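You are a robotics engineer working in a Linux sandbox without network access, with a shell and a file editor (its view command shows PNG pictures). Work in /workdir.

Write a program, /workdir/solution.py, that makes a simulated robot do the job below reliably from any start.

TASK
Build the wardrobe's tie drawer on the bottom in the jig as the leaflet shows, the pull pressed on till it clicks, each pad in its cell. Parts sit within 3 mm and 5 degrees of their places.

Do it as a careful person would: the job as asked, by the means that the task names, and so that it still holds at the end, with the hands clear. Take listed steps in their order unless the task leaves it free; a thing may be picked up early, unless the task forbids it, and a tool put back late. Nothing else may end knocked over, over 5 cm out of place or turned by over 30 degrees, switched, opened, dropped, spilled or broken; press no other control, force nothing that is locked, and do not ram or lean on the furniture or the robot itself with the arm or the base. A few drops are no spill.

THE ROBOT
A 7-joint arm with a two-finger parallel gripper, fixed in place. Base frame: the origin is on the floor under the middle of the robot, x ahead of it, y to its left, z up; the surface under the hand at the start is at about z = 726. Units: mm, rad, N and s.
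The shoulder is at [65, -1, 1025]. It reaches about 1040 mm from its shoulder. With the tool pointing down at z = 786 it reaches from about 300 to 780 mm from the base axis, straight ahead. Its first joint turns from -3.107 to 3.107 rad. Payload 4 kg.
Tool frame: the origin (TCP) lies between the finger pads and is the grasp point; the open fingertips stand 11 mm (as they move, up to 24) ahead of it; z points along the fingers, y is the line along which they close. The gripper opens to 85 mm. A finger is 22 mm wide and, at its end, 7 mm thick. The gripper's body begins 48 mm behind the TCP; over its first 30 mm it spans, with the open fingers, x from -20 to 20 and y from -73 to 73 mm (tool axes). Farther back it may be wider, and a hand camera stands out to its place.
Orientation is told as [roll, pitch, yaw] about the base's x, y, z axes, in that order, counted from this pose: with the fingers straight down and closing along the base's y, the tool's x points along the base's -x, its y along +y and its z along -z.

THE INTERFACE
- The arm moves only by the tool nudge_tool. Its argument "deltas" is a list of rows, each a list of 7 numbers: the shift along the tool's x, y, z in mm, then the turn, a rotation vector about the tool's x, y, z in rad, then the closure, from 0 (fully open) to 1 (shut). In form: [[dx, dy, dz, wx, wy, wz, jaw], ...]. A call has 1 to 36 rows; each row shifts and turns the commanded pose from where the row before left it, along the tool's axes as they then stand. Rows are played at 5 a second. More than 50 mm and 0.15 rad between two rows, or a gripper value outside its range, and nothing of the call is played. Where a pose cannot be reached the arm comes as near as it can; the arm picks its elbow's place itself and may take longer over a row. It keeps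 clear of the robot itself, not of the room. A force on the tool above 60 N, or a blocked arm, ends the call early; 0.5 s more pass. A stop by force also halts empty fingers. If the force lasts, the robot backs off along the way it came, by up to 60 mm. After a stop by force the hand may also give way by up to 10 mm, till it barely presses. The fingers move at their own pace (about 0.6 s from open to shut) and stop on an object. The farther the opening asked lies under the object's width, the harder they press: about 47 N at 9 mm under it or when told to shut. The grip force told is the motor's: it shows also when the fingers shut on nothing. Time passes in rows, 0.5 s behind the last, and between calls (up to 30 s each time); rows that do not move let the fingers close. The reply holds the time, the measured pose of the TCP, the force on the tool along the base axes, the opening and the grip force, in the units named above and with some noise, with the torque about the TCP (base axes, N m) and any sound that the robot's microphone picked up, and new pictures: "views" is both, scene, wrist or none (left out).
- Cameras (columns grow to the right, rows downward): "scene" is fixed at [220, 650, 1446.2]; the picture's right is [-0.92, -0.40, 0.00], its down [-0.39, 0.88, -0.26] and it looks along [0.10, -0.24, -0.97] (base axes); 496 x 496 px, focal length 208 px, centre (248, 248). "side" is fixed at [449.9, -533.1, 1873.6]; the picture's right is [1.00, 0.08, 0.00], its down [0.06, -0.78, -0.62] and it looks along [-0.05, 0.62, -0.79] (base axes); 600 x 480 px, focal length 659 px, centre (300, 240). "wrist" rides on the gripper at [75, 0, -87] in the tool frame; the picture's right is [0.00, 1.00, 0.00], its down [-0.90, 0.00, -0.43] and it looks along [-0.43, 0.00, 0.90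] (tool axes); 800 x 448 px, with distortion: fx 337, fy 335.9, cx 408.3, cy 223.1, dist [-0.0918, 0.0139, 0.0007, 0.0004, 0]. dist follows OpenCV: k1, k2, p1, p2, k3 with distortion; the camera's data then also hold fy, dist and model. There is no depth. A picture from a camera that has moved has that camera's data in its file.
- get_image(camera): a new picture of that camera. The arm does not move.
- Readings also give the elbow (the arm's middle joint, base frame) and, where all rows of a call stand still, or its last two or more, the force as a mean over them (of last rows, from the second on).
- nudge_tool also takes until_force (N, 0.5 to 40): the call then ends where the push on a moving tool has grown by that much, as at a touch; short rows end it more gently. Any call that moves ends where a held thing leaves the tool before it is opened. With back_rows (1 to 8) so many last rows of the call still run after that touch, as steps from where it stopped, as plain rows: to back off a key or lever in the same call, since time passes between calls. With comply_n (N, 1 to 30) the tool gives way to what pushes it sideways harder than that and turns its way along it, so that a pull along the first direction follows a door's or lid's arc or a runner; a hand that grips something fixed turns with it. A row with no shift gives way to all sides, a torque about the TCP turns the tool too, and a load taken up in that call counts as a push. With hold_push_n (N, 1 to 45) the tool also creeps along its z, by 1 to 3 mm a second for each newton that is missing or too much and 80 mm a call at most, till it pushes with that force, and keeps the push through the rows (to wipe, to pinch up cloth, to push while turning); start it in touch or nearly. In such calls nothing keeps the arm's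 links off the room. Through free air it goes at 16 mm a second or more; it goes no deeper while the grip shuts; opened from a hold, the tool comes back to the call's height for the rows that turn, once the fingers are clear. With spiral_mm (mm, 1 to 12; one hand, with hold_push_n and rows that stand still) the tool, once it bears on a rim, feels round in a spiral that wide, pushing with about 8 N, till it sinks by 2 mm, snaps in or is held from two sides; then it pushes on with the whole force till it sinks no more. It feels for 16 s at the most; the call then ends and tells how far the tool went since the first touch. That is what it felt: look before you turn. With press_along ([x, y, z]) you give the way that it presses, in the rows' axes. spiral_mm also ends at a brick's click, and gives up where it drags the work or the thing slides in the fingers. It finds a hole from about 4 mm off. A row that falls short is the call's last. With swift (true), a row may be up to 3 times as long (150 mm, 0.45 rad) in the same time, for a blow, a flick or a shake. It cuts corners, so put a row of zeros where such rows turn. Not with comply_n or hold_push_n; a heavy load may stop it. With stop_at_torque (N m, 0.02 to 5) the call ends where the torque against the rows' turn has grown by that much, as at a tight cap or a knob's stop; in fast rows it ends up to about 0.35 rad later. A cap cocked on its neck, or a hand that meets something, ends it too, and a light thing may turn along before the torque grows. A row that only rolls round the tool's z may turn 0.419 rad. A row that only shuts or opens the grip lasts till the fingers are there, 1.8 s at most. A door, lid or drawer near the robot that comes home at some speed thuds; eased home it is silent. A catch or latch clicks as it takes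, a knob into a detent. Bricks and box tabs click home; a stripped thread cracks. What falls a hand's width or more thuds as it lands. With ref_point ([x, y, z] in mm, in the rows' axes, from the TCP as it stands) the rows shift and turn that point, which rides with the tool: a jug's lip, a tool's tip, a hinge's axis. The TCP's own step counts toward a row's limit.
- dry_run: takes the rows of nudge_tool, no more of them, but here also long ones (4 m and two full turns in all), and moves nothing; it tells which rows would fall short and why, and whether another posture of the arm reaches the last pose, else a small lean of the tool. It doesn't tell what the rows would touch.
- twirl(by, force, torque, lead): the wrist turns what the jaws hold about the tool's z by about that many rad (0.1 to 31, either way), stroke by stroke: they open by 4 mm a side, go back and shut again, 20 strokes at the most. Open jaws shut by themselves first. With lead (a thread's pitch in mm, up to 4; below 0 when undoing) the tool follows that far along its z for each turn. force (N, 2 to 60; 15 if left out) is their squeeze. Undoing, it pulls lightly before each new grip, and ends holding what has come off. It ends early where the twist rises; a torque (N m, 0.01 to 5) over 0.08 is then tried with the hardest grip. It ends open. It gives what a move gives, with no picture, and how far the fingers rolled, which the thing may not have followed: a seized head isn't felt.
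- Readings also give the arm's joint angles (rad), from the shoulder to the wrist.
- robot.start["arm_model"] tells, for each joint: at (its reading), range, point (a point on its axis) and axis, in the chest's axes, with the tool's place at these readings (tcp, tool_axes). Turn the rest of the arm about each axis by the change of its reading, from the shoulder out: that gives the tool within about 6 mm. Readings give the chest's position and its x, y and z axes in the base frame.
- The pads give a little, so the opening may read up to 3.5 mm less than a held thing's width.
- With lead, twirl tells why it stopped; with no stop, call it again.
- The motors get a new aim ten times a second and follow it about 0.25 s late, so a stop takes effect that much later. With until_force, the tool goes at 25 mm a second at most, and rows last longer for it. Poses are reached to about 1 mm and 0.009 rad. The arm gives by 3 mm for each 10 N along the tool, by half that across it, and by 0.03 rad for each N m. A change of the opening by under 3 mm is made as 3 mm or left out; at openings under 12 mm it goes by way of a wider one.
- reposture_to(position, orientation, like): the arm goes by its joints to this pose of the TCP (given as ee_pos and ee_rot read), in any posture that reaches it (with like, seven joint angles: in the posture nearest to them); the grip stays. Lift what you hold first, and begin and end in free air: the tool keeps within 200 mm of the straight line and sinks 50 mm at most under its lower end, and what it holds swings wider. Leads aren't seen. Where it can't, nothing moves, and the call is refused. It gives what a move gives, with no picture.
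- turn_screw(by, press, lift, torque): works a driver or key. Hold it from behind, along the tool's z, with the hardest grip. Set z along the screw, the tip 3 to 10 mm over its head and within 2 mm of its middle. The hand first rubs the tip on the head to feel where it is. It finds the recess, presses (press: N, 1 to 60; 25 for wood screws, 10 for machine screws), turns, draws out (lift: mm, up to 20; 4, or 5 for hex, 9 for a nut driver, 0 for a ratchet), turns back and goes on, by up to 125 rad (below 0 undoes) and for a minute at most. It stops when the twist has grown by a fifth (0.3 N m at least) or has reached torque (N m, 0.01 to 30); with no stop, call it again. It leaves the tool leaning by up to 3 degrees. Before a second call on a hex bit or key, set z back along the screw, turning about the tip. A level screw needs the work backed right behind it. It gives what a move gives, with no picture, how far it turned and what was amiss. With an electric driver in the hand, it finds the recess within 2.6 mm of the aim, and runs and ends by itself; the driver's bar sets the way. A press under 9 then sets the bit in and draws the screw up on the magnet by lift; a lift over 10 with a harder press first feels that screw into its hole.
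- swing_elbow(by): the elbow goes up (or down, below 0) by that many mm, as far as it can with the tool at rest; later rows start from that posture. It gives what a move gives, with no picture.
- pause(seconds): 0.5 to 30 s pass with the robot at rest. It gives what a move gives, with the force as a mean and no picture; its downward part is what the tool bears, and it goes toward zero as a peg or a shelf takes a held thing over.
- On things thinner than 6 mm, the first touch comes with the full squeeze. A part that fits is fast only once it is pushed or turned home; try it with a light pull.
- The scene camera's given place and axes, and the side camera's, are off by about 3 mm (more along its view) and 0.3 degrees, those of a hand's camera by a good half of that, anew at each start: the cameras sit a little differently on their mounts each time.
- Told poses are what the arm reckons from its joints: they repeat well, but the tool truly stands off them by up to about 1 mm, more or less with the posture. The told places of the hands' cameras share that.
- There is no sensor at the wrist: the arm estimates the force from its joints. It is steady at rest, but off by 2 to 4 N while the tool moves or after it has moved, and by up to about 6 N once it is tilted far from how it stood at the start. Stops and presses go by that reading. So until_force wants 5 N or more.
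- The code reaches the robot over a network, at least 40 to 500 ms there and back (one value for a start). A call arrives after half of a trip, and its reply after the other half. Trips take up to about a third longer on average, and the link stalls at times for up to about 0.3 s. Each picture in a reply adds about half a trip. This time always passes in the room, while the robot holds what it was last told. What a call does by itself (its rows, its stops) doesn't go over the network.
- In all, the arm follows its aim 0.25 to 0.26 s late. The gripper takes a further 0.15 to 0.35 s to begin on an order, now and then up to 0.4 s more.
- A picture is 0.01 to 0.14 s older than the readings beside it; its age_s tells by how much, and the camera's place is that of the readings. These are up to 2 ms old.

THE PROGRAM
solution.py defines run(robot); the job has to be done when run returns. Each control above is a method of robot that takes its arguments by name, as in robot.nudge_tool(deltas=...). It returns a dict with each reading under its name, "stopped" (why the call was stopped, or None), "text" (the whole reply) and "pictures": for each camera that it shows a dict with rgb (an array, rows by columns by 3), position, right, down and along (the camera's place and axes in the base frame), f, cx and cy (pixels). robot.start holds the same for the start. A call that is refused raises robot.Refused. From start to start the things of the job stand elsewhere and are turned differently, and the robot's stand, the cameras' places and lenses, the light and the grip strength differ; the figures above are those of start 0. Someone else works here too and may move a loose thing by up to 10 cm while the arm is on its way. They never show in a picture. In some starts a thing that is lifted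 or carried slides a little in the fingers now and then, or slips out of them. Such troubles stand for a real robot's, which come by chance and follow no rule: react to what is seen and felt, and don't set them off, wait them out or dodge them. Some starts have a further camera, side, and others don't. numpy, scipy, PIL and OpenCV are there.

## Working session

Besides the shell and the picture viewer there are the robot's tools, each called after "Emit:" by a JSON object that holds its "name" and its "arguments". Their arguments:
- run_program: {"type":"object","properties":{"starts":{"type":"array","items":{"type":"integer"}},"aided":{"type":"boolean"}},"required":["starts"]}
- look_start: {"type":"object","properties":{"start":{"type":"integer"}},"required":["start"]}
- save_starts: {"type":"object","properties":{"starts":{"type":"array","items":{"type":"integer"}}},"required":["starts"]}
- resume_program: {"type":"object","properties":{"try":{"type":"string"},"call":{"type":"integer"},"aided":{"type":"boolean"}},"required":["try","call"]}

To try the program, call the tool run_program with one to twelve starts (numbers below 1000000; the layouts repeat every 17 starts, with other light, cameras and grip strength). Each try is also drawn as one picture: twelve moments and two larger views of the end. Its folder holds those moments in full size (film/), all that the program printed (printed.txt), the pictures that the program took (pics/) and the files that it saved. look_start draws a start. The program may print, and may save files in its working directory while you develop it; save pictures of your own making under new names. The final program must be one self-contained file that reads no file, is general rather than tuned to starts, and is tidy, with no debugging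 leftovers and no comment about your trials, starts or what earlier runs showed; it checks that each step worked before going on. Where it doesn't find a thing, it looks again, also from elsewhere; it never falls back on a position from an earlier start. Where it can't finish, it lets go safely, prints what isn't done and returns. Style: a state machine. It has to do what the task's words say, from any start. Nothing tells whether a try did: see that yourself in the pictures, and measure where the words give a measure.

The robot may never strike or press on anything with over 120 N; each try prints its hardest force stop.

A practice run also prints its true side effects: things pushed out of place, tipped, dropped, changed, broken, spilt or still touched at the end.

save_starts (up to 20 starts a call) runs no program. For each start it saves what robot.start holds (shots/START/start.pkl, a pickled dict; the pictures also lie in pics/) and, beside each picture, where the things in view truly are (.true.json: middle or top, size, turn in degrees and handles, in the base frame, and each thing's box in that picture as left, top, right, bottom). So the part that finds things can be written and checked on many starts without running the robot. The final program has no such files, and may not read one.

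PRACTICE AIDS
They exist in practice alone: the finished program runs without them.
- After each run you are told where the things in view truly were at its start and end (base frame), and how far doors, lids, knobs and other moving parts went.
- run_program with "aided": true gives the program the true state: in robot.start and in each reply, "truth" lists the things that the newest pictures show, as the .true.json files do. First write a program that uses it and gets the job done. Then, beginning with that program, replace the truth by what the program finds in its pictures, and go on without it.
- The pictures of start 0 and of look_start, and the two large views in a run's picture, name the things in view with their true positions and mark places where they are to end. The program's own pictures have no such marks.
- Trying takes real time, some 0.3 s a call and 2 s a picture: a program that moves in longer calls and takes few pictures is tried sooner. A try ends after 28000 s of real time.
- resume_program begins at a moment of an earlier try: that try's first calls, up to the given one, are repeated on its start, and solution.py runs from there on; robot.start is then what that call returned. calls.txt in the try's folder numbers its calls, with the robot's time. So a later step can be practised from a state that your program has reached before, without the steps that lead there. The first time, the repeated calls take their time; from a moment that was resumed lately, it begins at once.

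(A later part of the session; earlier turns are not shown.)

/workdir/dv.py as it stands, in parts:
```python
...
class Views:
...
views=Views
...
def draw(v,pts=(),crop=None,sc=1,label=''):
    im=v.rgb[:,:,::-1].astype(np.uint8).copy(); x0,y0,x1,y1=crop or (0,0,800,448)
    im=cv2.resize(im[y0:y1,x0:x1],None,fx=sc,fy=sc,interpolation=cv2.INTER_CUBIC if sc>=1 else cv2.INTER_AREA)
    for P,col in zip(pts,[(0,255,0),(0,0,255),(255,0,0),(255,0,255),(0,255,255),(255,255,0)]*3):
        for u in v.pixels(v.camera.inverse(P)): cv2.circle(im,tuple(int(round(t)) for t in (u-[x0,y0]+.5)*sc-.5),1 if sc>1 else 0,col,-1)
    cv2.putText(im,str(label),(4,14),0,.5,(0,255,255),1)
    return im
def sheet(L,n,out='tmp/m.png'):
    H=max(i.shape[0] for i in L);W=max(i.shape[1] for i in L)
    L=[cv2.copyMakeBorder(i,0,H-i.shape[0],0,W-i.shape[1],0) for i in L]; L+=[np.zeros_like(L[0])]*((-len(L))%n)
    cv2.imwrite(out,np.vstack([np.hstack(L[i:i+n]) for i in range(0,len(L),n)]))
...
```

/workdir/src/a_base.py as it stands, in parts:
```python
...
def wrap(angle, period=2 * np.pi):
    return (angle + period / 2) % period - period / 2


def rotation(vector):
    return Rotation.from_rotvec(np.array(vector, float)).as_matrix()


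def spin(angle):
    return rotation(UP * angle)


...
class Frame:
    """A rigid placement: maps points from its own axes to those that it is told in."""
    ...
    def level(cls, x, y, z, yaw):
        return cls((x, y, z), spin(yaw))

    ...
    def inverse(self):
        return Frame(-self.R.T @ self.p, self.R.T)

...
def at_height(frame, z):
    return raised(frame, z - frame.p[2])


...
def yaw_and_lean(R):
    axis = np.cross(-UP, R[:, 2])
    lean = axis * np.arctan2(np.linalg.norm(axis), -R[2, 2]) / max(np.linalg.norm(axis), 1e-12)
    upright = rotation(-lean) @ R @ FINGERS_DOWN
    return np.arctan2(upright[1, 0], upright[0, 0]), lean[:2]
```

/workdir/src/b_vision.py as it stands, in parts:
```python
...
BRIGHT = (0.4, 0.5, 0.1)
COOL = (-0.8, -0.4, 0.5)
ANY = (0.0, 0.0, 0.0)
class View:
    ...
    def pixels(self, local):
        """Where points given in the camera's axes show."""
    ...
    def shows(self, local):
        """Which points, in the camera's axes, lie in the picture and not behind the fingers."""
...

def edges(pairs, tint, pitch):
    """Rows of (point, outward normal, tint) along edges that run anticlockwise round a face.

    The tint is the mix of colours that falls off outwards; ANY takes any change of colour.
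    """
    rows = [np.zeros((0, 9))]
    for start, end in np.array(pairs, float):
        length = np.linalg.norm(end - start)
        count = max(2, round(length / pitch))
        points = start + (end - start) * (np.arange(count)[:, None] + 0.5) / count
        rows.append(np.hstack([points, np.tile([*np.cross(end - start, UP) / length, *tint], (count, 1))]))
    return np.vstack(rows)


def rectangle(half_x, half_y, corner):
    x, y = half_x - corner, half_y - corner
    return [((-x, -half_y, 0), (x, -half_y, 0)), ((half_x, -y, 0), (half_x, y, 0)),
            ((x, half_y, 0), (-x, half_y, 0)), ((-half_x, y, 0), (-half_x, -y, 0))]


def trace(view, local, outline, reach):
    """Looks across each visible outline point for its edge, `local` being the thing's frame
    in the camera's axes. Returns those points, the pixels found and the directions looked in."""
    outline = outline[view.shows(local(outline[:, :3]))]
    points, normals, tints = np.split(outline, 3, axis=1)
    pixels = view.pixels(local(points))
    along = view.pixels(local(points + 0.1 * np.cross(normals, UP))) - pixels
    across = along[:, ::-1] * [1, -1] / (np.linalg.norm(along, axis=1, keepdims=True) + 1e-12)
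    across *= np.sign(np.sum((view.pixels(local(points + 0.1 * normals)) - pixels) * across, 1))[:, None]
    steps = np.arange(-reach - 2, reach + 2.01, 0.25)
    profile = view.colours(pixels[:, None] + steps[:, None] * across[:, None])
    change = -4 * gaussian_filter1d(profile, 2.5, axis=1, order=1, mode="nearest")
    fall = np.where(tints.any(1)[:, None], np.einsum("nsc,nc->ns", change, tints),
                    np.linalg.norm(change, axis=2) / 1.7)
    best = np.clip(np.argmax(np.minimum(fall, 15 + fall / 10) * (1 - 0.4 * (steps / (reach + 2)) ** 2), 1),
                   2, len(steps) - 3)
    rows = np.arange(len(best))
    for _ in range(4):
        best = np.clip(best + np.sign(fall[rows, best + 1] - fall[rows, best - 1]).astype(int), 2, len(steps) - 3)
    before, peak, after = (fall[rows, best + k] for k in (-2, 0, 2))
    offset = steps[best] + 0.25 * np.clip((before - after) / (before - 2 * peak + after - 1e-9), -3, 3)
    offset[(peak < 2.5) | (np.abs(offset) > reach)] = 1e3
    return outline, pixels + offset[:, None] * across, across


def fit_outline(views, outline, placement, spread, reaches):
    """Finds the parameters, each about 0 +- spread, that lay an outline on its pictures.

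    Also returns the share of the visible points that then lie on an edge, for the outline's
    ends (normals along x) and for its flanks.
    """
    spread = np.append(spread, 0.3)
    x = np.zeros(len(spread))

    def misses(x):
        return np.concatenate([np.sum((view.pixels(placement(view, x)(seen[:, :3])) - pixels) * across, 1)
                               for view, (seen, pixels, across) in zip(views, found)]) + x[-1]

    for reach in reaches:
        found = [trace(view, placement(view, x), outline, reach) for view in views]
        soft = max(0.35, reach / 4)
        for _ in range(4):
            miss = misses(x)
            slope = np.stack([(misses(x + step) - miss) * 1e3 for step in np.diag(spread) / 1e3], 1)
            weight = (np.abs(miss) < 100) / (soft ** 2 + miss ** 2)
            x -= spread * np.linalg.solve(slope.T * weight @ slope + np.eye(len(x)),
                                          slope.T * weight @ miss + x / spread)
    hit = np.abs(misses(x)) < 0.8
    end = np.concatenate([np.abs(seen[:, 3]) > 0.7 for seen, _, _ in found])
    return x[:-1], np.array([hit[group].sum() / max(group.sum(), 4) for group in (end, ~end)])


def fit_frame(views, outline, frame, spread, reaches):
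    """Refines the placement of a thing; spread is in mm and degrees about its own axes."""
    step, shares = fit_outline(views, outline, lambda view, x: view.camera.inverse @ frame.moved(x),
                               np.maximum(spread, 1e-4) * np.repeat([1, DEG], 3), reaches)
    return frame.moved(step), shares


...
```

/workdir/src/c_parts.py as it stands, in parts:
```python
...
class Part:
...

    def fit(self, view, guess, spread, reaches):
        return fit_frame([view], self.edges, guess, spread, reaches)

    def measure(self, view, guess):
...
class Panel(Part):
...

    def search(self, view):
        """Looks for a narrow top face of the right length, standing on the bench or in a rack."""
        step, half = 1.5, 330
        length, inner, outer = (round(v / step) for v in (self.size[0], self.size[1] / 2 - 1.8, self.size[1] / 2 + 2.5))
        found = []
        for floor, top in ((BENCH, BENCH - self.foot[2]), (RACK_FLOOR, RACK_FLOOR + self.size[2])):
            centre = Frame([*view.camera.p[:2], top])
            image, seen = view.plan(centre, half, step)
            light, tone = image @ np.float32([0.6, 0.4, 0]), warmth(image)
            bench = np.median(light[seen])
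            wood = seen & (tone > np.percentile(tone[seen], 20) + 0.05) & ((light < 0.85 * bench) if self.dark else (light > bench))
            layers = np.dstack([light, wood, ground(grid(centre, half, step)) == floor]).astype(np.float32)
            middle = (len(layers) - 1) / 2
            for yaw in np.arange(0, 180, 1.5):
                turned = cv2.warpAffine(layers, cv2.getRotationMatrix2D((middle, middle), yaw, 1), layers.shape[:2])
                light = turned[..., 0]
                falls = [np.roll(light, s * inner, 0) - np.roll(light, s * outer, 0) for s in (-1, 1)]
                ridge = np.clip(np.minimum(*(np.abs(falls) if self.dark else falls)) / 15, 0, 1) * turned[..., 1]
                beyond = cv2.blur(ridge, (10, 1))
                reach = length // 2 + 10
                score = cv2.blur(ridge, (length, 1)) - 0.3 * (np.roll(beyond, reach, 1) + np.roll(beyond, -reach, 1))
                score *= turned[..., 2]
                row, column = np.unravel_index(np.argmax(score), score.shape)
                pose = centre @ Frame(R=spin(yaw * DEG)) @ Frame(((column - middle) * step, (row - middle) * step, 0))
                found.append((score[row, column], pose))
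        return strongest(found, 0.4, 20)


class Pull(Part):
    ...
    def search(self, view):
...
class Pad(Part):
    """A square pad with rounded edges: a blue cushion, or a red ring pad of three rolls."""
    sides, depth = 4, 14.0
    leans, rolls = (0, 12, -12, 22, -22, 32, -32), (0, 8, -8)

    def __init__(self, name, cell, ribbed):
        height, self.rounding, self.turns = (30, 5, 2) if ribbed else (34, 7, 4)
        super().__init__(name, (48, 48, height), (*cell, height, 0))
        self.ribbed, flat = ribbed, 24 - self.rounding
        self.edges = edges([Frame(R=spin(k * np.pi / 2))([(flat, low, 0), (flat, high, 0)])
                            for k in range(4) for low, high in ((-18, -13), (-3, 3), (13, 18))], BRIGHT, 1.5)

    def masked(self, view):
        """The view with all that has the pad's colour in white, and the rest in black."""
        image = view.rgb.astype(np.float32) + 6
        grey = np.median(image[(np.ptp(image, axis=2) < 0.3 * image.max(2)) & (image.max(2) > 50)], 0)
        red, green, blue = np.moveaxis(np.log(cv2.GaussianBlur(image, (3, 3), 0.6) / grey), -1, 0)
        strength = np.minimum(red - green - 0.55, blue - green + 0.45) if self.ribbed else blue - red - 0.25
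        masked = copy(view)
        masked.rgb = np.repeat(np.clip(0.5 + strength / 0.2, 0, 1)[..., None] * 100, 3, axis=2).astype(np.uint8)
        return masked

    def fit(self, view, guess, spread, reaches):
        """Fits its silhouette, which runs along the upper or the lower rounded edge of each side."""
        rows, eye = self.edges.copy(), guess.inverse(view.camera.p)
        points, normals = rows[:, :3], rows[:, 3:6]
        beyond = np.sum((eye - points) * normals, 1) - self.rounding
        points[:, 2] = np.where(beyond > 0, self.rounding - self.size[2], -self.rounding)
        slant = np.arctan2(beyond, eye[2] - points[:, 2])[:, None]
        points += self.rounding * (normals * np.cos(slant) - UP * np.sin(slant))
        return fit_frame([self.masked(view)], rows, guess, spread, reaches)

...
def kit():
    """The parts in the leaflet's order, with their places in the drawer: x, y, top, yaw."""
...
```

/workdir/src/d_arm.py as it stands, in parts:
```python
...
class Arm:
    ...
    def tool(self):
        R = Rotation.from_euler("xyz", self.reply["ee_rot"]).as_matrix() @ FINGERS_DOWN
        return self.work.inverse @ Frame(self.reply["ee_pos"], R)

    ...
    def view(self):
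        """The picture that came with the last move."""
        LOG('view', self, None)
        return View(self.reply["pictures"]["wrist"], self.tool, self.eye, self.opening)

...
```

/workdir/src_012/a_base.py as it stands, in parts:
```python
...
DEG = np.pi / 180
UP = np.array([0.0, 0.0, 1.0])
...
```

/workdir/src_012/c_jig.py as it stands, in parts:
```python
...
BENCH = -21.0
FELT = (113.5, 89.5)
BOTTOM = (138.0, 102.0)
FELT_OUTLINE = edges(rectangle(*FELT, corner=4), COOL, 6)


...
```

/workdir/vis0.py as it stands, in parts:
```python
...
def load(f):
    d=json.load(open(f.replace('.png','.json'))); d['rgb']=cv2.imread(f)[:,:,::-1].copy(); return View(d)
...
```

```bash
cd /workdir; for s in 21 23 24 26 29; do echo == $s; grep -n -B5 -A1 "TROUBLE.*\(left the\|slipped\)" runs/012_start$s/notes.txt | cut -c1-150 | grep -v "^--" | grep "t=\|TROUBLE" | cut -c1-140; cat runs/012_start$s/printed.txt | cut -c1-100; done
```

```text
== 21
228-  t=155.5 [-304.9    1.    69. ] yaw -90.2 [0.  0.2] off [-0.1  0.6  0.9] F [-2. -1. -3.] M [ 0.17 -0.41  0.03] op 0.0 37.4  stopped in 
229:TROUBLE the hand was stopped on its way (stopped in row 3: the held thing left the tool; the commanded pose is now the measured one)
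882-  t=572.4 [  -4.7 -106.4   93.2] yaw -0.2 [-0.1 -0.2] off [ 0.  -0.2 -0.8] F [-3. -3. -3.] M [ 0.23 -0.53  0.26] op 22.9 51.1  
885-  t=574.1 [ 20.4 -79.6  98.3] yaw -0.2 [-0.1 -0.1] off [ 0.4 -1.  -0.7] F [-4. -1. -3.] M [ 0.04 -0.62  0.12] op 22.9 50.4  
887:TROUBLE it slipped out of the fingers
back: the hand was stopped on its way (stopped in row 3: the held thing left the tool; the commanded
near long divider: it does not go home
right short divider: it does not go home
pull: it slipped out of the fingers
pull: it is nowhere to be seen
pull: it is nowhere to be seen
Not done: pull, left watch cushion, middle watch cushion, right watch cushion, near ring pad, far ri
== 23
37-  t=37.2 [-204.2   18.3   70. ] yaw -90.2 [-0.1 -0.1] off [0.5 0.6 1.8] F [ 2. -1. -1.] M [ 0.04  0.11 -0.15] op 12.0 46.3  
40-  t=38.3 [-204.8   18.   134.9] yaw -90.2 [-0.  -0.1] off [-114.8   25.     2.3] F [ 1.  1. -2.] M [-0.17  0.28  0.02] op 0.0 36.6  stopp
41:TROUBLE the hand was stopped on its way (stopped in row 4: the held thing left the tool; the commanded pose is now the measured one)
left side: the hand was stopped on its way (stopped in row 4: the held thing left the tool; the comm
right side: it is nowhere to be seen
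right side: it is nowhere to be seen
Not done: right side, front, back, near long divider, far long divider, left short divider, middle s
== 24
174-  t=116.8 [-354.9    0.5   80.2] yaw -90.0 [ 0.2 -0.1] off [ 0.2  0.2 -0.1] F [ 1. -2. -2.] M [ 0.09  0.18 -0.02] op 0.0 32.4  stopped i
175:TROUBLE the hand was stopped on its way (stopped in row 3: the held thing left the tool; the commanded pose is now the measured one)
582-  t=392.9 [255.8  18.2  54.5] yaw -90.0 [0.2 0.1] off [ 0.4  0.6 -1.7] F [ 1. -1. -1.] M [-0.04  0.25 -0.01] op 0.0 33.3  stopped in row
583:TROUBLE the hand was stopped on its way (stopped in row 3: the held thing left the tool; the commanded pose is now the measured one)
front: the hand was stopped on its way (stopped in row 3: the held thing left the tool; the commande
left short divider: it does not go home
left short divider: it does not go home
left short divider: the hand was stopped on its way (stopped in row 3: the held thing left the tool;
middle short divider: the hand did not reach its place
middle short divider: the hand did not reach its place
pull: the hand was stopped on its way (stopped in row 2: the arm was blocked; the commanded pose is 
pull: the hand was stopped on its way (stopped in row 5: the arm was blocked; the commanded pose is 
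pull: it is nowhere to be seen
Not done: pull, left watch cushion, middle watch cushion, right watch cushion, near ring pad, far ri
== 26
982-TROUBLE the hand was stopped on its way (stopped in row 2: the arm was blocked; the commanded pose is now the measured one)
984-  t=809.7 [-24.3 -99.6  89.4] yaw -179.9 [-3.6  0.5] off [-0.  -0.2 -0.2] F [ 3. -2.  0.] M [ 0.15 -0.06 -0.02] op 33.9 38.3   stops so 
985-  t=810.7 [-24.3 -99.5  89.6] yaw -180.0 [-3.6  0.5] off [-0.  -0.1 -0.7] F [ 3. -1. -2.] M [ 0.13 -0.07 -0.  ] op 33.9 38.9   stops so 
986-  t=813.1 [-36.8 -95.5  98. ] yaw -142.7 [-11.4  -1.2] off [  47.1 -264.8   81. ] F [-1. -5.  2.] M [ 0.44 -0.33 -1.33] op 52.1 38.4  st
987:TROUBLE the hand was stopped on its way (stopped in row 7: the held thing left the tool; the commanded pose is now the measured one)
right short divider: it does not go home
right short divider: it does not enter its joints
pull: the hand did not reach its place
pull: the hand was stopped on its way (stopped in row 2: the arm was blocked; the commanded pose is 
pull: the hand was stopped on its way (stopped in row 7: the held thing left the tool; the commanded
pull: it is nowhere to be seen
Not done: pull, left watch cushion, middle watch cushion, right watch cushion, near ring pad, far ri
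== 29
626-  t=391.9 [253.3  12.9  56.6] yaw -90.1 [-0.1  0. ] off [-1.6  0.3  0.1] F [ 0. -0. -4.] M [ 0.2   0.1  -0.14] op 6.1 36.5  
629-  t=393.9 [ 91.4   0.2 113.1] yaw -90.1 [-0.  -0.4] off [135.3  12.2   0.6] F [ 0. -1. -1.] M [ 0.24  0.27 -0.04] op 0.0 29.9  stopped i
630:TROUBLE the hand was stopped on its way (stopped in row 8: the held thing left the tool; the commanded pose is now the measured one)
near long divider: it does not go home
far long divider: it does not go home
left short divider: the hand was stopped on its way (stopped in row 8: the held thing left the tool;
left short divider: it does not enter its joints
left short divider: it has tilted in the fingers
left short divider: it does not enter its joints
left short divider: it does not enter its joints
left short divider: it does not enter its joints
Not done: left short divider, middle short divider, right short divider, pull, left watch cushion, m
```

```bash
cd /workdir; python sc.py 013 p; cat > tmp/p3.py <<'E'
exec(open('dv.py').read().split("if __name__")[0])
L=[]
for s in (34,41,43):
    V=Views(f'013_start{s}'); N=open(f'runs/013_start{s}/notes.txt').read().split('\n'); seen=set()
    for l in N:
        if l.startswith('##'): st=l.split()[1]; nm=' '.join(l.split()[2:])
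        if l.startswith('  view') and nm in('near ring pad','left watch cushion') and st in('approach','grasp','lay_pad') and (st,nm) not in seen:
            seen.add((st,nm)); k=int(l.split()[1]); L.append(draw(V[k],[],(290,110,530,350),1,f'{s} {k} {st}'))
sheet(L,6)
E
python tmp/p3.py
```

```text
34 jig(0.6 1.0 -0.1) | lwcu:0.1 -1.6 0.0 0.0° | mwcu:-0.4 -1.6 0.0 1.0° | rwcu:-0.3 -0.9 0.0 0.0° | nrpa:-0.8 0.7 0.0 1.0° | frpa:2.1 -1.9 0.0 0.0°
35 jig(-0.8 -0.1 0.1) | ba:-286.0 -96.0 -34.0 90.0° | nldi:196.0 31.0 -6.0 -90.0° | fldi:196.0 -31.0 -6.0 -90.0° | lsdi:314.5 -0.0 -6.0 0.0° | msdi:256.0 -0.0 -6.0 0.0° | rsdi:197.5 -0.0 -6.0 0.0° | pu:0.0 273.8 -70.0 -5.0° | lwcu:403.7 -74.0 -21.0 -9.0° | mwcu:345.2 -74.0 -21.0 -9.0° | rwcu:286.7 -74.0 -21.0 -9.0° | nrpa:164.3 162.0 -21.0 -2.0° | frpa:164.3 100.0 -21.0 -2.0°
37 jig(-1.0 -0.1 0.0) | lwcu:2.7 0.0 0.0 0.0° | mwcu:2.2 0.0 0.0 -0.0° | rwcu:0.7 0.0 0.0 -1.0° | nrpa:1.2 0.0 0.0 -0.0° | frpa:1.2 -62.0 0.0 -0.0°
38 jig(0.2 -0.8 0.1) | lwcu:0.1 1.2 0.0 0.0° | mwcu:8.7 3.3 14.0 -1.0° | rwcu:-49.8 3.3 14.0 -1.0° | nrpa:209.9 207.2 -21.0 5.0° | frpa:209.9 145.2 -21.0 5.0°
40 jig(1.2 -1.6 0.1) | lwcu:0.1 2.6 0.0 0.0° | mwcu:0.3 1.9 0.0 1.0° | rwcu:-0.3 1.9 0.0 0.0° | nrpa:1.3 1.4 0.0 1.0° | frpa:-0.1 -1.2 0.0 1.0°
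41 jig(-0.2 0.1 -0.0) | lwcu:0.1 1.2 0.0 1.0° | mwcu:-0.4 1.2 0.0 0.0° | rwcu:-1.7 0.5 0.0 0.0° | nrpa:-1.5 1.4 0.0 0.0° | frpa:-1.5 1.6 0.0 0.0°
43 jig(0.2 0.4 -0.0) | lwcu:-0.3 2.0 0.0 -0.0° | mwcu:0.2 1.0 0.0 -0.0° | rwcu:0.7 1.0 0.0 0.0° | nrpa:-0.8 0.0 0.0 0.0° | frpa:-0.7 1.0 0.0 0.0°
```

View /workdir/tmp/m.png

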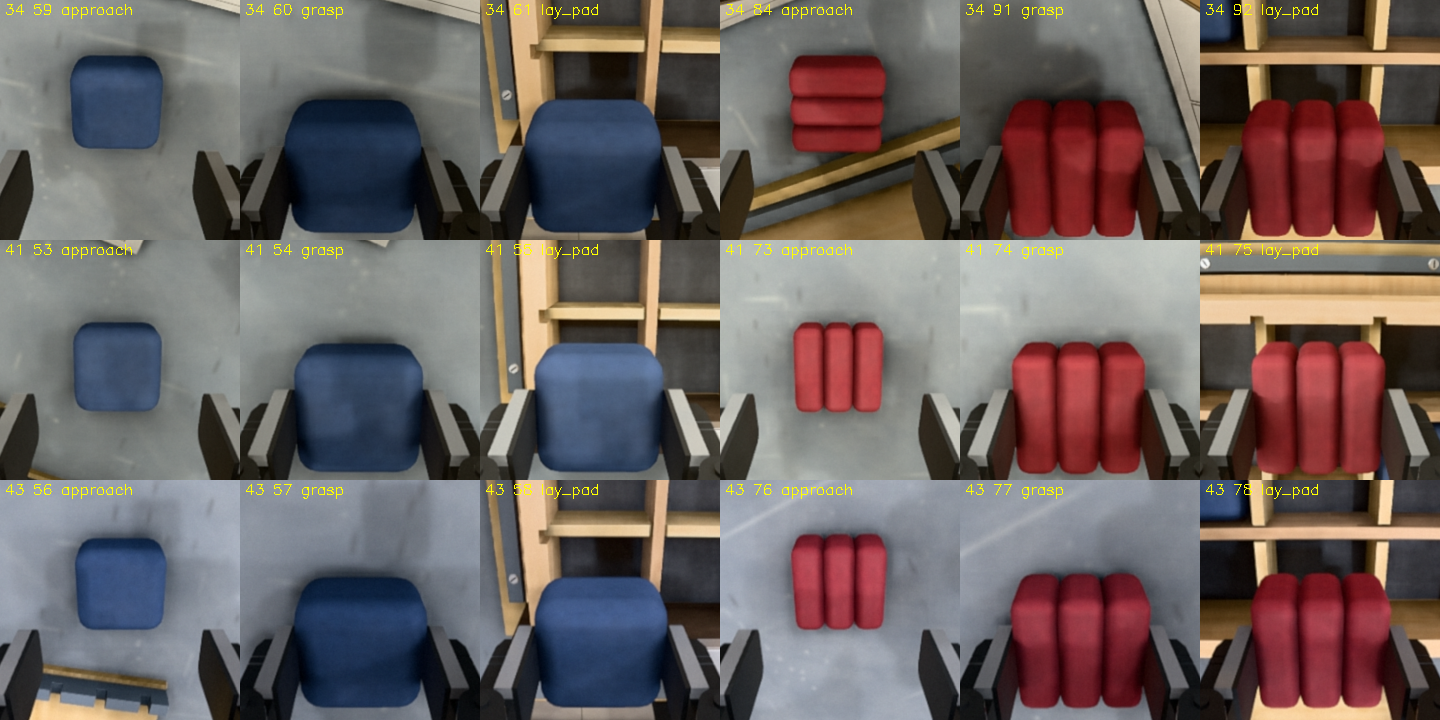

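```bash
cd /workdir; cat > tmp/b1.py <<'E'
exec(open('dv.py').read().split("if __name__")[0])
for s in (34,37,38,40,41,43):
    M=pickle.load(open(f'runs/013_start{s}/views.pkl','rb')); W=Frame(*M[-1]['work']); last=None; out=[]
    for i,m in enumerate(M):
        b=[t for t in m['truth'] or [] if t['name']=='drawer bottom']
        if b and b[0]['centre']!=last: last=b[0]['centre']; out.append((i,last[:2],W.inverse(last)[:2].round(1).tolist()))
    print(s,out)
    print('   ',[(t['name'].split()[-2][:2]+t['name'].split()[-1][:2],*W.inverse(t['centre'])[:2].round(1).tolist()) for t in M[-1]['truth'] if abs(W.inverse(t['centre'])[0])<150])
E
python tmp/b1.py; grep "^HOME" runs/013_start40/notes.txt | tail -16 | cut -c1-110
```

```text
34 [(1, [290.0, 438.0], [1.4, 0.3]), (11, [290.0, 439.0], [0.6, 1.0])]
    [('drsi', -119.6, 1.3), ('drsi', 120.9, 0.8), ('drba', 0.1, 97.9), ('drfr', 0.5, -95.1), ('lodi', 0.6, -30.1), ('lodi', 0.7, 32.1), ('shdi', -58.0, 1.9), ('shdi', 0.6, 1.0), ('shdi', 59.3, 1.6), ('wacu', 29.5, -62.0), ('wacu', -29.2, -62.5), ('wacu', -87.2, -62.4), ('ripa', 90.6, 61.0), ('ripa', 87.6, 1.6), ('edpu', 0.4, -103.6), ('drbo', 0.6, 1.0)]
37 [(0, [465.0, 55.0], [0.0, -0.1]), (26, [465.0, 56.0], [-1.0, -0.1])]
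    [('drsi', -121.0, -0.1), ('drsi', 119.0, 0.9), ('drba', -1.0, 96.9), ('drfr', -1.0, -95.1), ('lodi', 0.0, -30.1), ('lodi', -1.0, 31.9), ('shdi', -59.0, 0.9), ('shdi', -1.0, 0.9), ('shdi', 58.0, 0.9), ('wacu', -86.0, -62.1), ('wacu', -28.0, -62.1), ('wacu', 29.0, -62.1), ('ripa', 88.0, -0.1), ('edpu', -1.0, -104.1), ('drbo', -1.0, -0.1)]
38 [(0, [361.0, 368.0], [0.2, 0.6]), (11, [361.0, 367.0], [1.0, -0.1]), (15, [361.0, 368.0], [0.2, 0.6]), (21, [360.0, 368.0], [-0.5, -0.1]), (22, [361.0, 367.0], [1.0, -0.1]), (34, [360.0, 367.0], [0.2, -0.8])]
    [('drsi', -119.3, -0.4), ('drsi', 119.7, 0.2), ('drba', 0.0, 95.3), ('drfr', 1.2, -96.3), ('lodi', 0.3, -31.9), ('lodi', 0.2, 30.3), ('shdi', -58.4, -0.2), ('shdi', 0.2, -0.8), ('shdi', 58.9, 0.0), ('wacu', -20.1, -59.6), ('wacu', 88.1, -55.8), ('wacu', -87.3, -61.8), ('edpu', 1.2, -106.2), ('drbo', 0.2, -0.8)]
40 [(0, [396.0, 332.0], [1.2, -1.6]), (15, [396.0, 333.0], [0.5, -0.9]), (31, [396.0, 332.0], [1.2, -1.6])]
    [('drsi', -118.3, -1.1), ('drsi', 121.4, -0.1), ('drba', 1.1, 95.9), ('drfr', 1.3, -96.4), ('lodi', 1.2, -31.3), ('lodi', 1.1, 30.9), ('shdi', -56.8, -0.3), ('shdi', 1.2, -0.2), ('shdi', 59.1, -0.2), ('wacu', -86.5, -61.1), ('wacu', -27.8, -61.8), ('wacu', 30.2, -61.7), ('ripa', 88.8, 59.3), ('ripa', 90.3, -0.1), ('edpu', 1.3, -106.3), ('drbo', 1.2, -1.6)]
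41 [(0, [396.0, 403.0], [-0.2, 0.1])]
    [('drsi', -121.2, 0.8), ('drsi', 119.3, 0.7), ('drba', -0.9, 96.9), ('drfr', -1.0, -95.4), ('lodi', -1.0, -30.3), ('lodi', -0.9, 31.9), ('shdi', -58.9, 0.8), ('shdi', -1.0, 0.8), ('shdi', 57.7, 1.4), ('wacu', -30.0, -60.7), ('wacu', 27.3, -61.5), ('wacu', -88.0, -60.7), ('ripa', 86.0, 1.4), ('ripa', 86.1, 63.7), ('edpu', -1.7, -104.6), ('drbo', -0.2, 0.1)]
43 [(0, [465.0, 105.0], [0.2, 0.4])]
    [('drsi', -119.8, 1.5), ('drsi', 120.2, 0.4), ('drba', 0.2, 97.4), ('drfr', 0.2, -94.6), ('lodi', 0.2, -29.6), ('lodi', 0.2, 32.4), ('shdi', -57.8, 1.5), ('shdi', 0.2, 1.4), ('shdi', 58.2, 1.4), ('wacu', 30.2, -60.6), ('wacu', -28.8, -60.5), ('wacu', -87.8, -59.5), ('ripa', 87.2, 0.4), ('ripa', 87.2, 63.4), ('edpu', 0.1, -103.6), ('drbo', 0.2, 0.4)]
HOME back (-0.78 -0.01 -0.26 | -0.00 -0.00 -0.21) [0.95 1.  ]
HOME near long divider (0.94 -0.50 -0.09 | 0.00 -0.00 -0.02) [0.6  0.98]
HOME left side (0.81 0.72 -0.06 | -0.00 -0.00 -0.02) [0.85 0.9 ]
HOME right side (-0.30 -0.22 -0.06 | -0.00 0.00 -0.00) [1. 1.]
HOME front (1.00 0.41 -0.03 | 0.00 0.00 0.36) [0.98 0.79]
HOME back (-0.80 0.33 -0.25 | -0.00 -0.00 -0.05) [0.97 1.  ]
HOME far long divider (0.67 -0.76 -0.09 | 0.00 -0.00 0.08) [0.65 0.99]
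HOME left short divider (1.16 -1.85 -0.01 | 0.00 -0.00 -0.01) [0.44 0.98]
HOME middle short divider (0.96 -0.95 -0.05 | 0.00 0.00 -0.05) [0.5  0.98]
HOME right short divider (1.54 0.27 -0.00 | -0.00 -0.00 0.11) [0.5  0.99]
HOME pull (1.02 0.68 -0.06 | -0.00 -0.00 0.17) [1. 1.]
HOME left watch cushion (0.04 2.88 0.02 | 0.00 -0.00 -0.00) [0.71 0.93]
HOME middle watch cushion (0.15 2.69 0.03 | 0.00 0.00 0.57) [0.71 1.  ]
HOME right watch cushion (-0.90 -1.39 0.02 | 0.00 -0.00 -0.63) [1.   0.39]
HOME near ring pad (1.50 0.55 0.00 | 0.00 0.00 0.72) [0.68 1.  ]
HOME far ring pad (-0.01 -1.63 -0.00 | 0.00 0.00 1.60) [0.75 0.93]
```

```bash
cd /workdir; cp -r src src_013b; python - <<'E'
import re
p='src/b_vision.py'; s=open(p).read()
old=s[s.index('def edges('):s.index('def rectangle(')]
new='''def edges(pairs, tint, pitch):
    """Rows of (point, outward normal, direction, tint) along edges that run anticlockwise round a face.

    The tint is the mix of colours that falls off outwards; ANY takes any change of colour.
    """
    rows = []
    for start, end in np.array(pairs, float):
        length = np.linalg.norm(end - start)
        along, count = (end - start) / length, max(2, round(length / pitch))
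        rows += [[*(start + along * length * (k + 0.5) / count), *np.cross(along, UP), *along, *tint] for k in range(count)]
    return np.array(rows)


def silhouette(size, rounding, eye, marks, tint):
    """Such rows for the outline of a box with rounded edges under the origin, as seen from eye.

    They are set at marks, which are distances from the middle of the edges along x, y and z.
    """
    rows, middle = [], -UP * size[2] / 2
    for k, signs, side in product(range(3), product((-1, 1), repeat=2), (-1, 1)):
        along, outward = np.eye(3)[k], np.insert(signs, k, 0)
        corner = middle + outward * (np.divide(size, 2) - rounding)
        sight = (eye - corner) * (1 - along)
        normal = rotation(along * side * np.arccos(min(1, rounding / np.linalg.norm(sight)))) @ sight / np.linalg.norm(sight)
        if np.all(normal * outward >= 0):
            rows += [[*(corner + rounding * normal + mark * along), *normal, *along, *tint] for mark in marks[k]]
    return np.array(rows)


'''
s=s.replace(old,new)
s=s.replace('''    outline = outline[view.shows(local(outline[:, :3]))]
    points, normals, tints = np.split(outline, 3, axis=1)
''','''    outline = outline(local.inverse.p)
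    outline = outline[view.shows(local(outline[:, :3]))]
    points, normals, directions, tints = np.split(outline, 4, axis=1)
''')
s=s.replace("points + 0.1 * np.cross(normals, UP)","points + 0.1 * directions")
s=s.replace('''def fit_outline(views, outline, placement, spread, reaches):
    """Finds the parameters, each about 0 +- spread, that lay an outline on its pictures.

    Also returns the share of the visible points that then lie on an edge, for the outline's
    ends (normals along x) and for its flanks.
    """
    spread = np.append(spread, 0.3)''','''def fit_outline(views, outline, placement, spread, reaches, bloom=0.3):
    """Finds the parameters, each about 0 +- spread, that lay outline(eye) on its pictures.

    All edges may show displaced outwards by about bloom pixels. Also returns the share of the
    visible points that then lie on an edge, for the outline's ends and for its flanks (along x).
    """
    spread = np.append(spread, bloom)''')
s=s.replace("end = np.concatenate([np.abs(seen[:, 3]) > 0.7 for","end = np.concatenate([np.abs(seen[:, 6]) < 0.7 for")
s=s.replace('''def fit_frame(views, outline, frame, spread, reaches):''','''def fit_frame(views, outline, frame, spread, reaches, bloom=0.3):''')
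s=s.replace("np.repeat([1, DEG], 3), reaches)","np.repeat([1, DEG], 3), reaches, bloom)")
s=s.replace("    hit = np.abs(misses(x)) < 0.8\n","    hit = np.abs(misses(x)) < 0.5 + bloom\n")
open(p,'w').write(s)

p='src/c_jig.py'; s=open(p).read()
s=s.replace('''FELT_OUTLINE = edges(rectangle(*FELT, corner=4), COOL, 6)
''','''

def felt_outline(eye):
    return edges(rectangle(*FELT, corner=4), COOL, 6)
''').replace('FELT_OUTLINE','felt_outline')
open(p,'w').write(s)

p='src/c_parts.py'; s=open(p).read()
s=s.replace('''    def fit(self, view, guess, spread, reaches):
        return fit_frame([view], self.edges, guess, spread, reaches)
''','''    def fit(self, view, guess, spread, reaches):
        return fit_frame([view], lambda eye: self.edges, guess, spread, reaches)
''')
old=s[s.index("        self.ribbed, flat = ribbed"):s.index("    def masked(")]
s=s.replace(old,'''        self.ribbed = ribbed

    def outline(self, eye):
        flat = 24 - self.rounding
        across = np.r_[np.linspace(-flat, -13, 4), -2, 0, 2, np.linspace(13, flat, 4)] if self.ribbed else np.linspace(-flat, flat, 11)
        upright = np.linspace(-1, 1, 5) * (self.size[2] / 2 - self.rounding)
        return silhouette(self.size, self.rounding, eye, (across, across, upright), BRIGHT)

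''')
old=s[s.index('''        """Fits its silhouette, which runs'''):s.index("    def search(self, view):\n        step, half = 2.0, 400")]
s=s.replace(old,'''        return fit_frame([self.masked(view)], self.outline, guess, spread, reaches, bloom=0.7)

''')
open(p,'w').write(s)
E
cat > tmp/p4.py <<'E'
exec(open('dv.py').read().split("if __name__")[0])
# consistency of the pad's place between the approach view and the gripped view, and its fitted height, for some roundings
K=kit(); P=[]
for s in (34,37,38,40,41,43):
    V=Views(f'013_start{s}'); N=open(f'runs/013_start{s}/notes.txt').read().split('\n'); last=None
    for l in N:
        if l.startswith('##'): st=l.split()[1]; nm=' '.join(l.split()[2:])
        if l.startswith('  view') and ('pad' in nm or 'cush' in nm):
            k=int(l.split()[1])
            if st=='approach': last=k
            if st=='grasp' and (s!=38 or len(P)<12):
                v=V[k]; T=[v.work.inverse@Frame.level(*t['centre'][:2],t['foot_top_z'][1],t['yaw']*DEG) for t in v.truth if nm.split()[-1] in t['name']]
                P.append((nm,V[last],v,min(T,key=lambda q:np.linalg.norm(q.p-v.tool.p))))
for kind in('cushion','pad'):
  for r in (4,5,6,7,8,9,10,11):
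    R=[]
    for nm,a,g,T in P:
        if not nm.endswith(kind): continue
        part=[p for p in K if p.name==nm][0]; part.rounding=r; T=at_height(T,BENCH+part.size[2])
        A,sa=part.fit(a,T,(4,4,.1,0,0,3),(6,3,2)); G,sg=part.fit(g,T,(4,4,.1,0,0,3),(6,3,2)); Z,sz=part.fit(g,T,(4,4,4,0,0,3),(6,3,2))
        t=spin(yaw_and_lean(g.tool.R)[0]).T
        R.append([(t@(A.p-T.p))[0],(t@(G.p-T.p))[0],(t@(G.p-A.p))[0],Z.p[2]-T.p[2],sa.min(),sg.min()])
    R=np.array(R); print(kind,r,len(R),R.mean(0).round(2),R.std(0).round(2)[:4],R.min(0)[4:].round(2))
E
python tmp/p4.py
```

```text
cushion 4 17 [-0.05  1.19  1.24 -4.63  0.26  0.29] [0.92 0.72 0.4  1.54] [0.   0.18]
cushion 5 17 [-0.3   0.69  1.   -4.76  0.31  0.25] [0.82 0.81 0.43 0.96] [0.   0.09]
cushion 6 17 [-0.4   0.2   0.61 -3.66  0.54  0.27] [0.84 0.78 0.51 1.03] [0.12 0.  ]
cushion 7 17 [-0.52 -0.28  0.24 -2.53  0.84  0.28] [0.89 0.68 0.48 0.99] [0.69 0.  ]
cushion 8 17 [-0.45 -0.56 -0.11 -1.44  0.99  0.41] [0.9  0.77 0.33 0.86] [0.88 0.18]
cushion 9 17 [-0.39 -0.48 -0.09 -0.32  0.99  0.44] [0.9  0.78 0.32 0.71] [0.82 0.23]
cushion 10 17 [-0.33 -0.42 -0.08  0.75  0.99  0.42] [0.89 0.78 0.31 0.6 ] [0.82 0.14]
cushion 11 17 [-0.29 -0.32 -0.03  1.86  0.97  0.31] [0.87 0.73 0.46 0.59] [0.69 0.  ]
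pad 4 14 [-0.38 -0.51 -0.12 -1.94  0.93  0.51] [0.77 0.76 0.47 0.92] [0.64 0.09]
pad 5 14 [-0.34 -0.47 -0.13 -0.53  0.97  0.65] [0.76 0.8  0.62 0.44] [0.64 0.06]
pad 6 14 [-0.26 -0.35 -0.09  0.64  0.97  0.61] [0.76 0.92 0.72 0.55] [0.64 0.06]
pad 7 14 [-0.18 -0.24 -0.06  1.65  0.95  0.6 ] [0.77 1.03 0.82 0.82] [0.64 0.03]
pad 8 14 [-0.07 -0.17 -0.09  2.54  0.87  0.44] [0.78 1.2  0.96 0.89] [0.59 0.  ]
pad 9 14 [-0.03 -0.09 -0.05  3.51  0.63  0.19] [0.8  1.39 1.22 0.91] [0.28 0.  ]
pad 10 14 [-0.13 -0.02  0.11  4.54  0.43  0.14] [0.85 1.58 1.51 1.02] [0. 0.]
pad 11 14 [-0.2  -0.12  0.09  5.41  0.39  0.12] [0.99 1.2  1.7  1.68] [0.12 0.  ]
```

```bash
cd /workdir; sed -i 's/(30, 5, 2) if ribbed else (34, 7, 4)/(30, 5.4, 2) if ribbed else (34, 9.3, 4)/; s/sides, depth = 4, 14.0/sides, depth = 4, 18.0/' src/c_parts.py; cat > tmp/p5.py <<'E'
exec(open('dv.py').read().split("if __name__")[0])
K=kit(); L=[]
for s in (34,37,38,40,41,43):
    V=Views(f'013_start{s}'); N=open(f'runs/013_start{s}/notes.txt').read().split('\n')
    for l in N:
        if l.startswith('##'): st=l.split()[1]; nm=' '.join(l.split()[2:])
        if l.startswith('  view') and ('pad' in nm or 'cush' in nm) and st=='inspect':
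            k=int(l.split()[1]); v=V[k]; part=[p for p in K if p.name==nm][0]
            T=min([v.work.inverse@Frame.level(*t['centre'][:2],t['foot_top_z'][1],t['yaw']*DEG) for t in v.truth if nm.split()[-1] in t['name']],key=lambda q:np.linalg.norm(q.p-part.home.p))
            Q,sh=part.fit(v,part.home,(3,3,.1,0,0,3),(6,3,2)); Z,sz=part.fit(v,part.home,(3,3,8,0,0,3),(6,3,2))
            print(s,nm[:9].ljust(9),'true',(T.p-part.home.p)[:2].round(1),'err',(Q.p-T.p)[:2].round(1),'yaw %.1f'%(wrap(Q.yaw-T.yaw,np.pi/2)/DEG),sh.round(2),'z %.1f'%(Z.p[2]-part.home.p[2]))
            if 'pad' in nm or len(L)%4==0:
                c=v.pixels(v.camera.inverse(part.home.p)); h=66; x0=int(c[0]-h); y0=int(max(0,c[1]-h))
                L.append(np.vstack([draw(w,[Q(part.outline(Q.inverse(v.camera.p))[:,:3])],(x0,y0,x0+2*h,y0+2*h),1.5,f'{s} {k}') for w in (v,part.masked(v))]))
sheet(L[:14],7)
E
python tmp/p5.py
```

```text
34 left watc true [ 0.6 -0.4] err [-0.4 -0.5] yaw 0.7 [0.66 1.  ] z -4.2
34 middle wa true [ 0.1 -0.5] err [-0.4 -0.5] yaw -0.2 [1. 1.] z 2.3
34 right wat true [0.3 0. ] err [-0.8 -0.3] yaw -0.0 [1. 1.] z 2.4
34 near ring true [-0.1  1.6] err [0.6 0.6] yaw 0.2 [0.5 1. ] z 4.0
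34 far ring  true [ 2.8 -1. ] err [-2.5  1.6] yaw 1.1 [0.69 0.64] z 1.5
37 left watc true [ 1.8 -0.1] err [-0.  -0.6] yaw 0.2 [0.97 1.  ] z 0.4
37 middle wa true [ 1.3 -0.1] err [-0.7 -0.1] yaw -0.0 [0.97 1.  ] z 5.6
37 right wat true [-0.2 -0.1] err [ 0.4 -0.1] yaw -0.1 [0.94 1.  ] z 4.5
37 near ring true [ 0.3 -0.1] err [-0.2  1. ] yaw 0.6 [0.62 0.95] z 5.5
38 left watc true [0.5 0.2] err [ 0.2 -0.4] yaw -0.4 [0.66 1.  ] z -1.2
40 left watc true [1.3 0.9] err [-0.4  0.6] yaw -0.5 [0.66 1.  ] z 1.1
40 middle wa true [1.5 0.2] err [-0.3  0.7] yaw -0.6 [0.91 1.  ] z 1.6
40 right wat true [1.  0.3] err [-1.   1.2] yaw -0.0 [0.94 1.  ] z 2.6
40 near ring true [ 2.5 -0.1] err [-1.6  2.8] yaw -2.2 [0.56 0.59] z 4.5
40 far ring  true [ 1.  -2.7] err [-1.2  1.6] yaw 0.3 [0.66 0.5 ] z -3.1
41 left watc true [-0.2  1.3] err [ 0.7 -0.7] yaw -0.3 [0.66 1.  ] z -3.7
41 middle wa true [-0.7  1.3] err [ 0.5 -1.2] yaw -0.3 [1. 1.] z 1.9
41 right wat true [-2.   0.5] err [ 0.9 -0.8] yaw -0.2 [1. 1.] z 1.5
41 near ring true [-1.7  1.4] err [ 0.3 -0.9] yaw -0.4 [0.78 0.95] z -1.5
41 far ring  true [-1.7  1.7] err [ 0.9 -1. ] yaw -0.4 [0.82 0.91] z -6.1
43 left watc true [-0.1  2.5] err [ 0.7 -0.8] yaw 0.5 [1.   0.91] z -1.1
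43 middle wa true [0.4 1.5] err [-0.  -0.7] yaw 0.4 [1. 1.] z 3.7
43 right wat true [0.9 1.4] err [-0.8 -0.6] yaw -0.4 [1. 1.] z 6.3
43 near ring true [-0.6  0.4] err [-0.8 -0.2] yaw -0.6 [0.78 0.82] z 3.5
43 far ring  true [-0.5  1.4] err [-1.1 -0.6] yaw 0.9 [0.75 0.64] z -4.1
```

View /workdir/tmp/m.png

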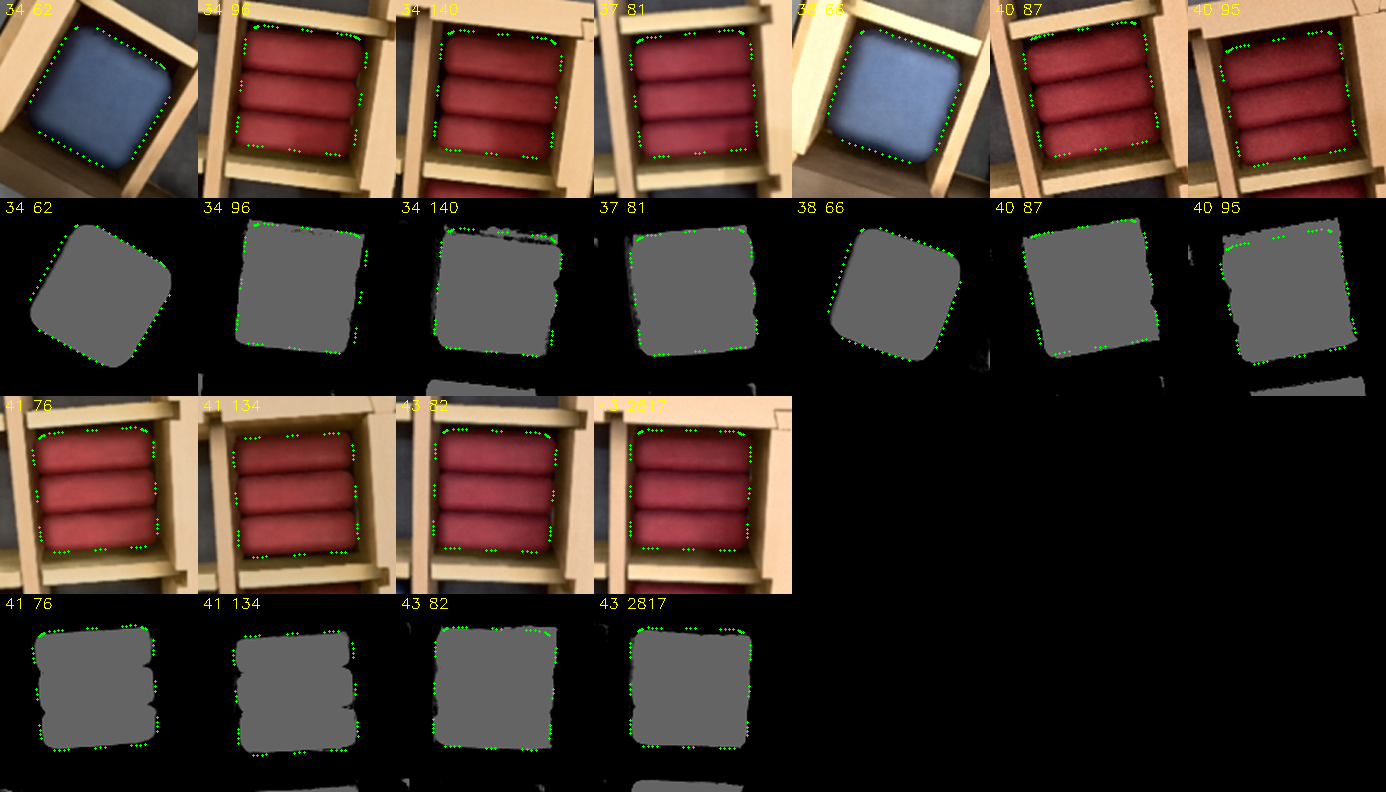

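```bash
cd /workdir; cat > tmp/p6.py <<'E'
exec(open('dv.py').read().split("if __name__")[0])
K=kit(); D=[]
for s in (34,37,38,40,41,43):
    V=Views(f'013_start{s}'); N=open(f'runs/013_start{s}/notes.txt').read().split('\n')
    for l in N:
        if l.startswith('##'): st=l.split()[1]; nm=' '.join(l.split()[2:])
        if l.startswith('  view') and ('pad' in nm) and st=='inspect':
            k=int(l.split()[1]); v=V[k]; part=[p for p in K if p.name==nm][0]
            T=min([v.work.inverse@Frame.level(*t['centre'][:2],t['foot_top_z'][1],t['yaw']*DEG) for t in v.truth if nm.split()[-1] in t['name']],key=lambda q:np.linalg.norm(q.p-part.home.p))
            D.append((s,k,v,part,T))
for hx,hy in((23,7),(22.5,6.8)):
  E=np.vstack([edges(np.array(rectangle(hx,hy,3))+(0,y,-2.5),(0.5,-0.7,0),1.5) for y in(-16,0,16)]); L=[]
  for s,k,v,part,T in D:
    Q,sh=fit_frame([v],lambda e:E,part.home,(3,3,.1,0,0,3),(7,4,2),0.7); Z,_=fit_frame([v],lambda e:E,Q,(3,3,8,0,0,3),(4,3,2),0.7)
    print(s,'true',(T.p-part.home.p)[:2].round(1),'est',(Q.p-part.home.p)[:2].round(1),'err',(Q.p-T.p)[:2].round(1),'yaw %.1f'%(wrap(Q.yaw-T.yaw,np.pi/2)/DEG),sh.round(2),'z %.1f'%(Z.p[2]-30))
    c=v.pixels(v.camera.inverse(part.home.p)); h=66; x0=int(c[0]-h); y0=int(max(0,c[1]-h))
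    L.append(draw(v,[Q(E[::2,:3])],(x0,y0,x0+2*h,y0+2*h),2,f'{s} {k}'))
sheet(L,5)
E
python tmp/p6.py
```

```text
34 true [-0.1  1.6] est [-0.8  1.5] err [-0.7 -0.1] yaw 0.3 [1.  0.3] z 5.4
34 true [ 2.8 -1. ] est [ 1.4 -0. ] err [-1.4  1. ] yaw 0.1 [1.   0.32] z 0.5
37 true [ 0.3 -0.1] est [0.7 0.2] err [0.4 0.3] yaw -0.3 [1.   0.15] z 5.6
40 true [ 2.5 -0.1] est [1.7 1.1] err [-0.8  1.3] yaw -0.3 [1.   0.36] z 4.3
40 true [ 1.  -2.7] est [ 0.1 -0.8] err [-0.9  2. ] yaw 0.3 [1.   0.43] z 2.7
41 true [-1.7  1.4] est [-1.3  1.5] err [0.4 0.1] yaw -0.1 [1.   0.38] z -0.5
41 true [-1.7  1.7] est [-0.8  1.5] err [ 0.9 -0.1] yaw 0.0 [0.1  0.34] z 7.6
43 true [-0.6  0.4] est [-0.7  0.6] err [-0.1  0.2] yaw -0.5 [1.   0.25] z 2.3
43 true [-0.5  1.4] est [-1.1  1.4] err [-0.5 -0.1] yaw -0.2 [1.   0.45] z -1.6
34 true [-0.1  1.6] est [-0.8  1.5] err [-0.7 -0. ] yaw 0.4 [0.93 0.27] z 6.4
34 true [ 2.8 -1. ] est [1.5 0. ] err [-1.4  1.1] yaw 0.1 [0.97 0.33] z 3.1
37 true [ 0.3 -0.1] est [0.6 0.8] err [0.4 0.9] yaw -0.2 [0.87 0.03] z 12.3
40 true [ 2.5 -0.1] est [1.7 1.5] err [-0.8  1.6] yaw -0.4 [0.8  0.28] z 8.1
40 true [ 1.  -2.7] est [ 0.2 -0.7] err [-0.9  2. ] yaw 0.6 [0.87 0.36] z 6.1
41 true [-1.7  1.4] est [-1.4  1.6] err [0.4 0.2] yaw -0.0 [0.7 0.2] z 0.4
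41 true [-1.7  1.7] est [-1.1  1.6] err [ 0.6 -0. ] yaw -0.0 [0.87 0.34] z 7.6
43 true [-0.6  0.4] est [-0.7  0.8] err [-0.2  0.4] yaw -0.6 [0.93 0.05] z 4.9
43 true [-0.5  1.4] est [-1.   1.6] err [-0.5  0.2] yaw -0.1 [0.87 0.37] z 0.1
```

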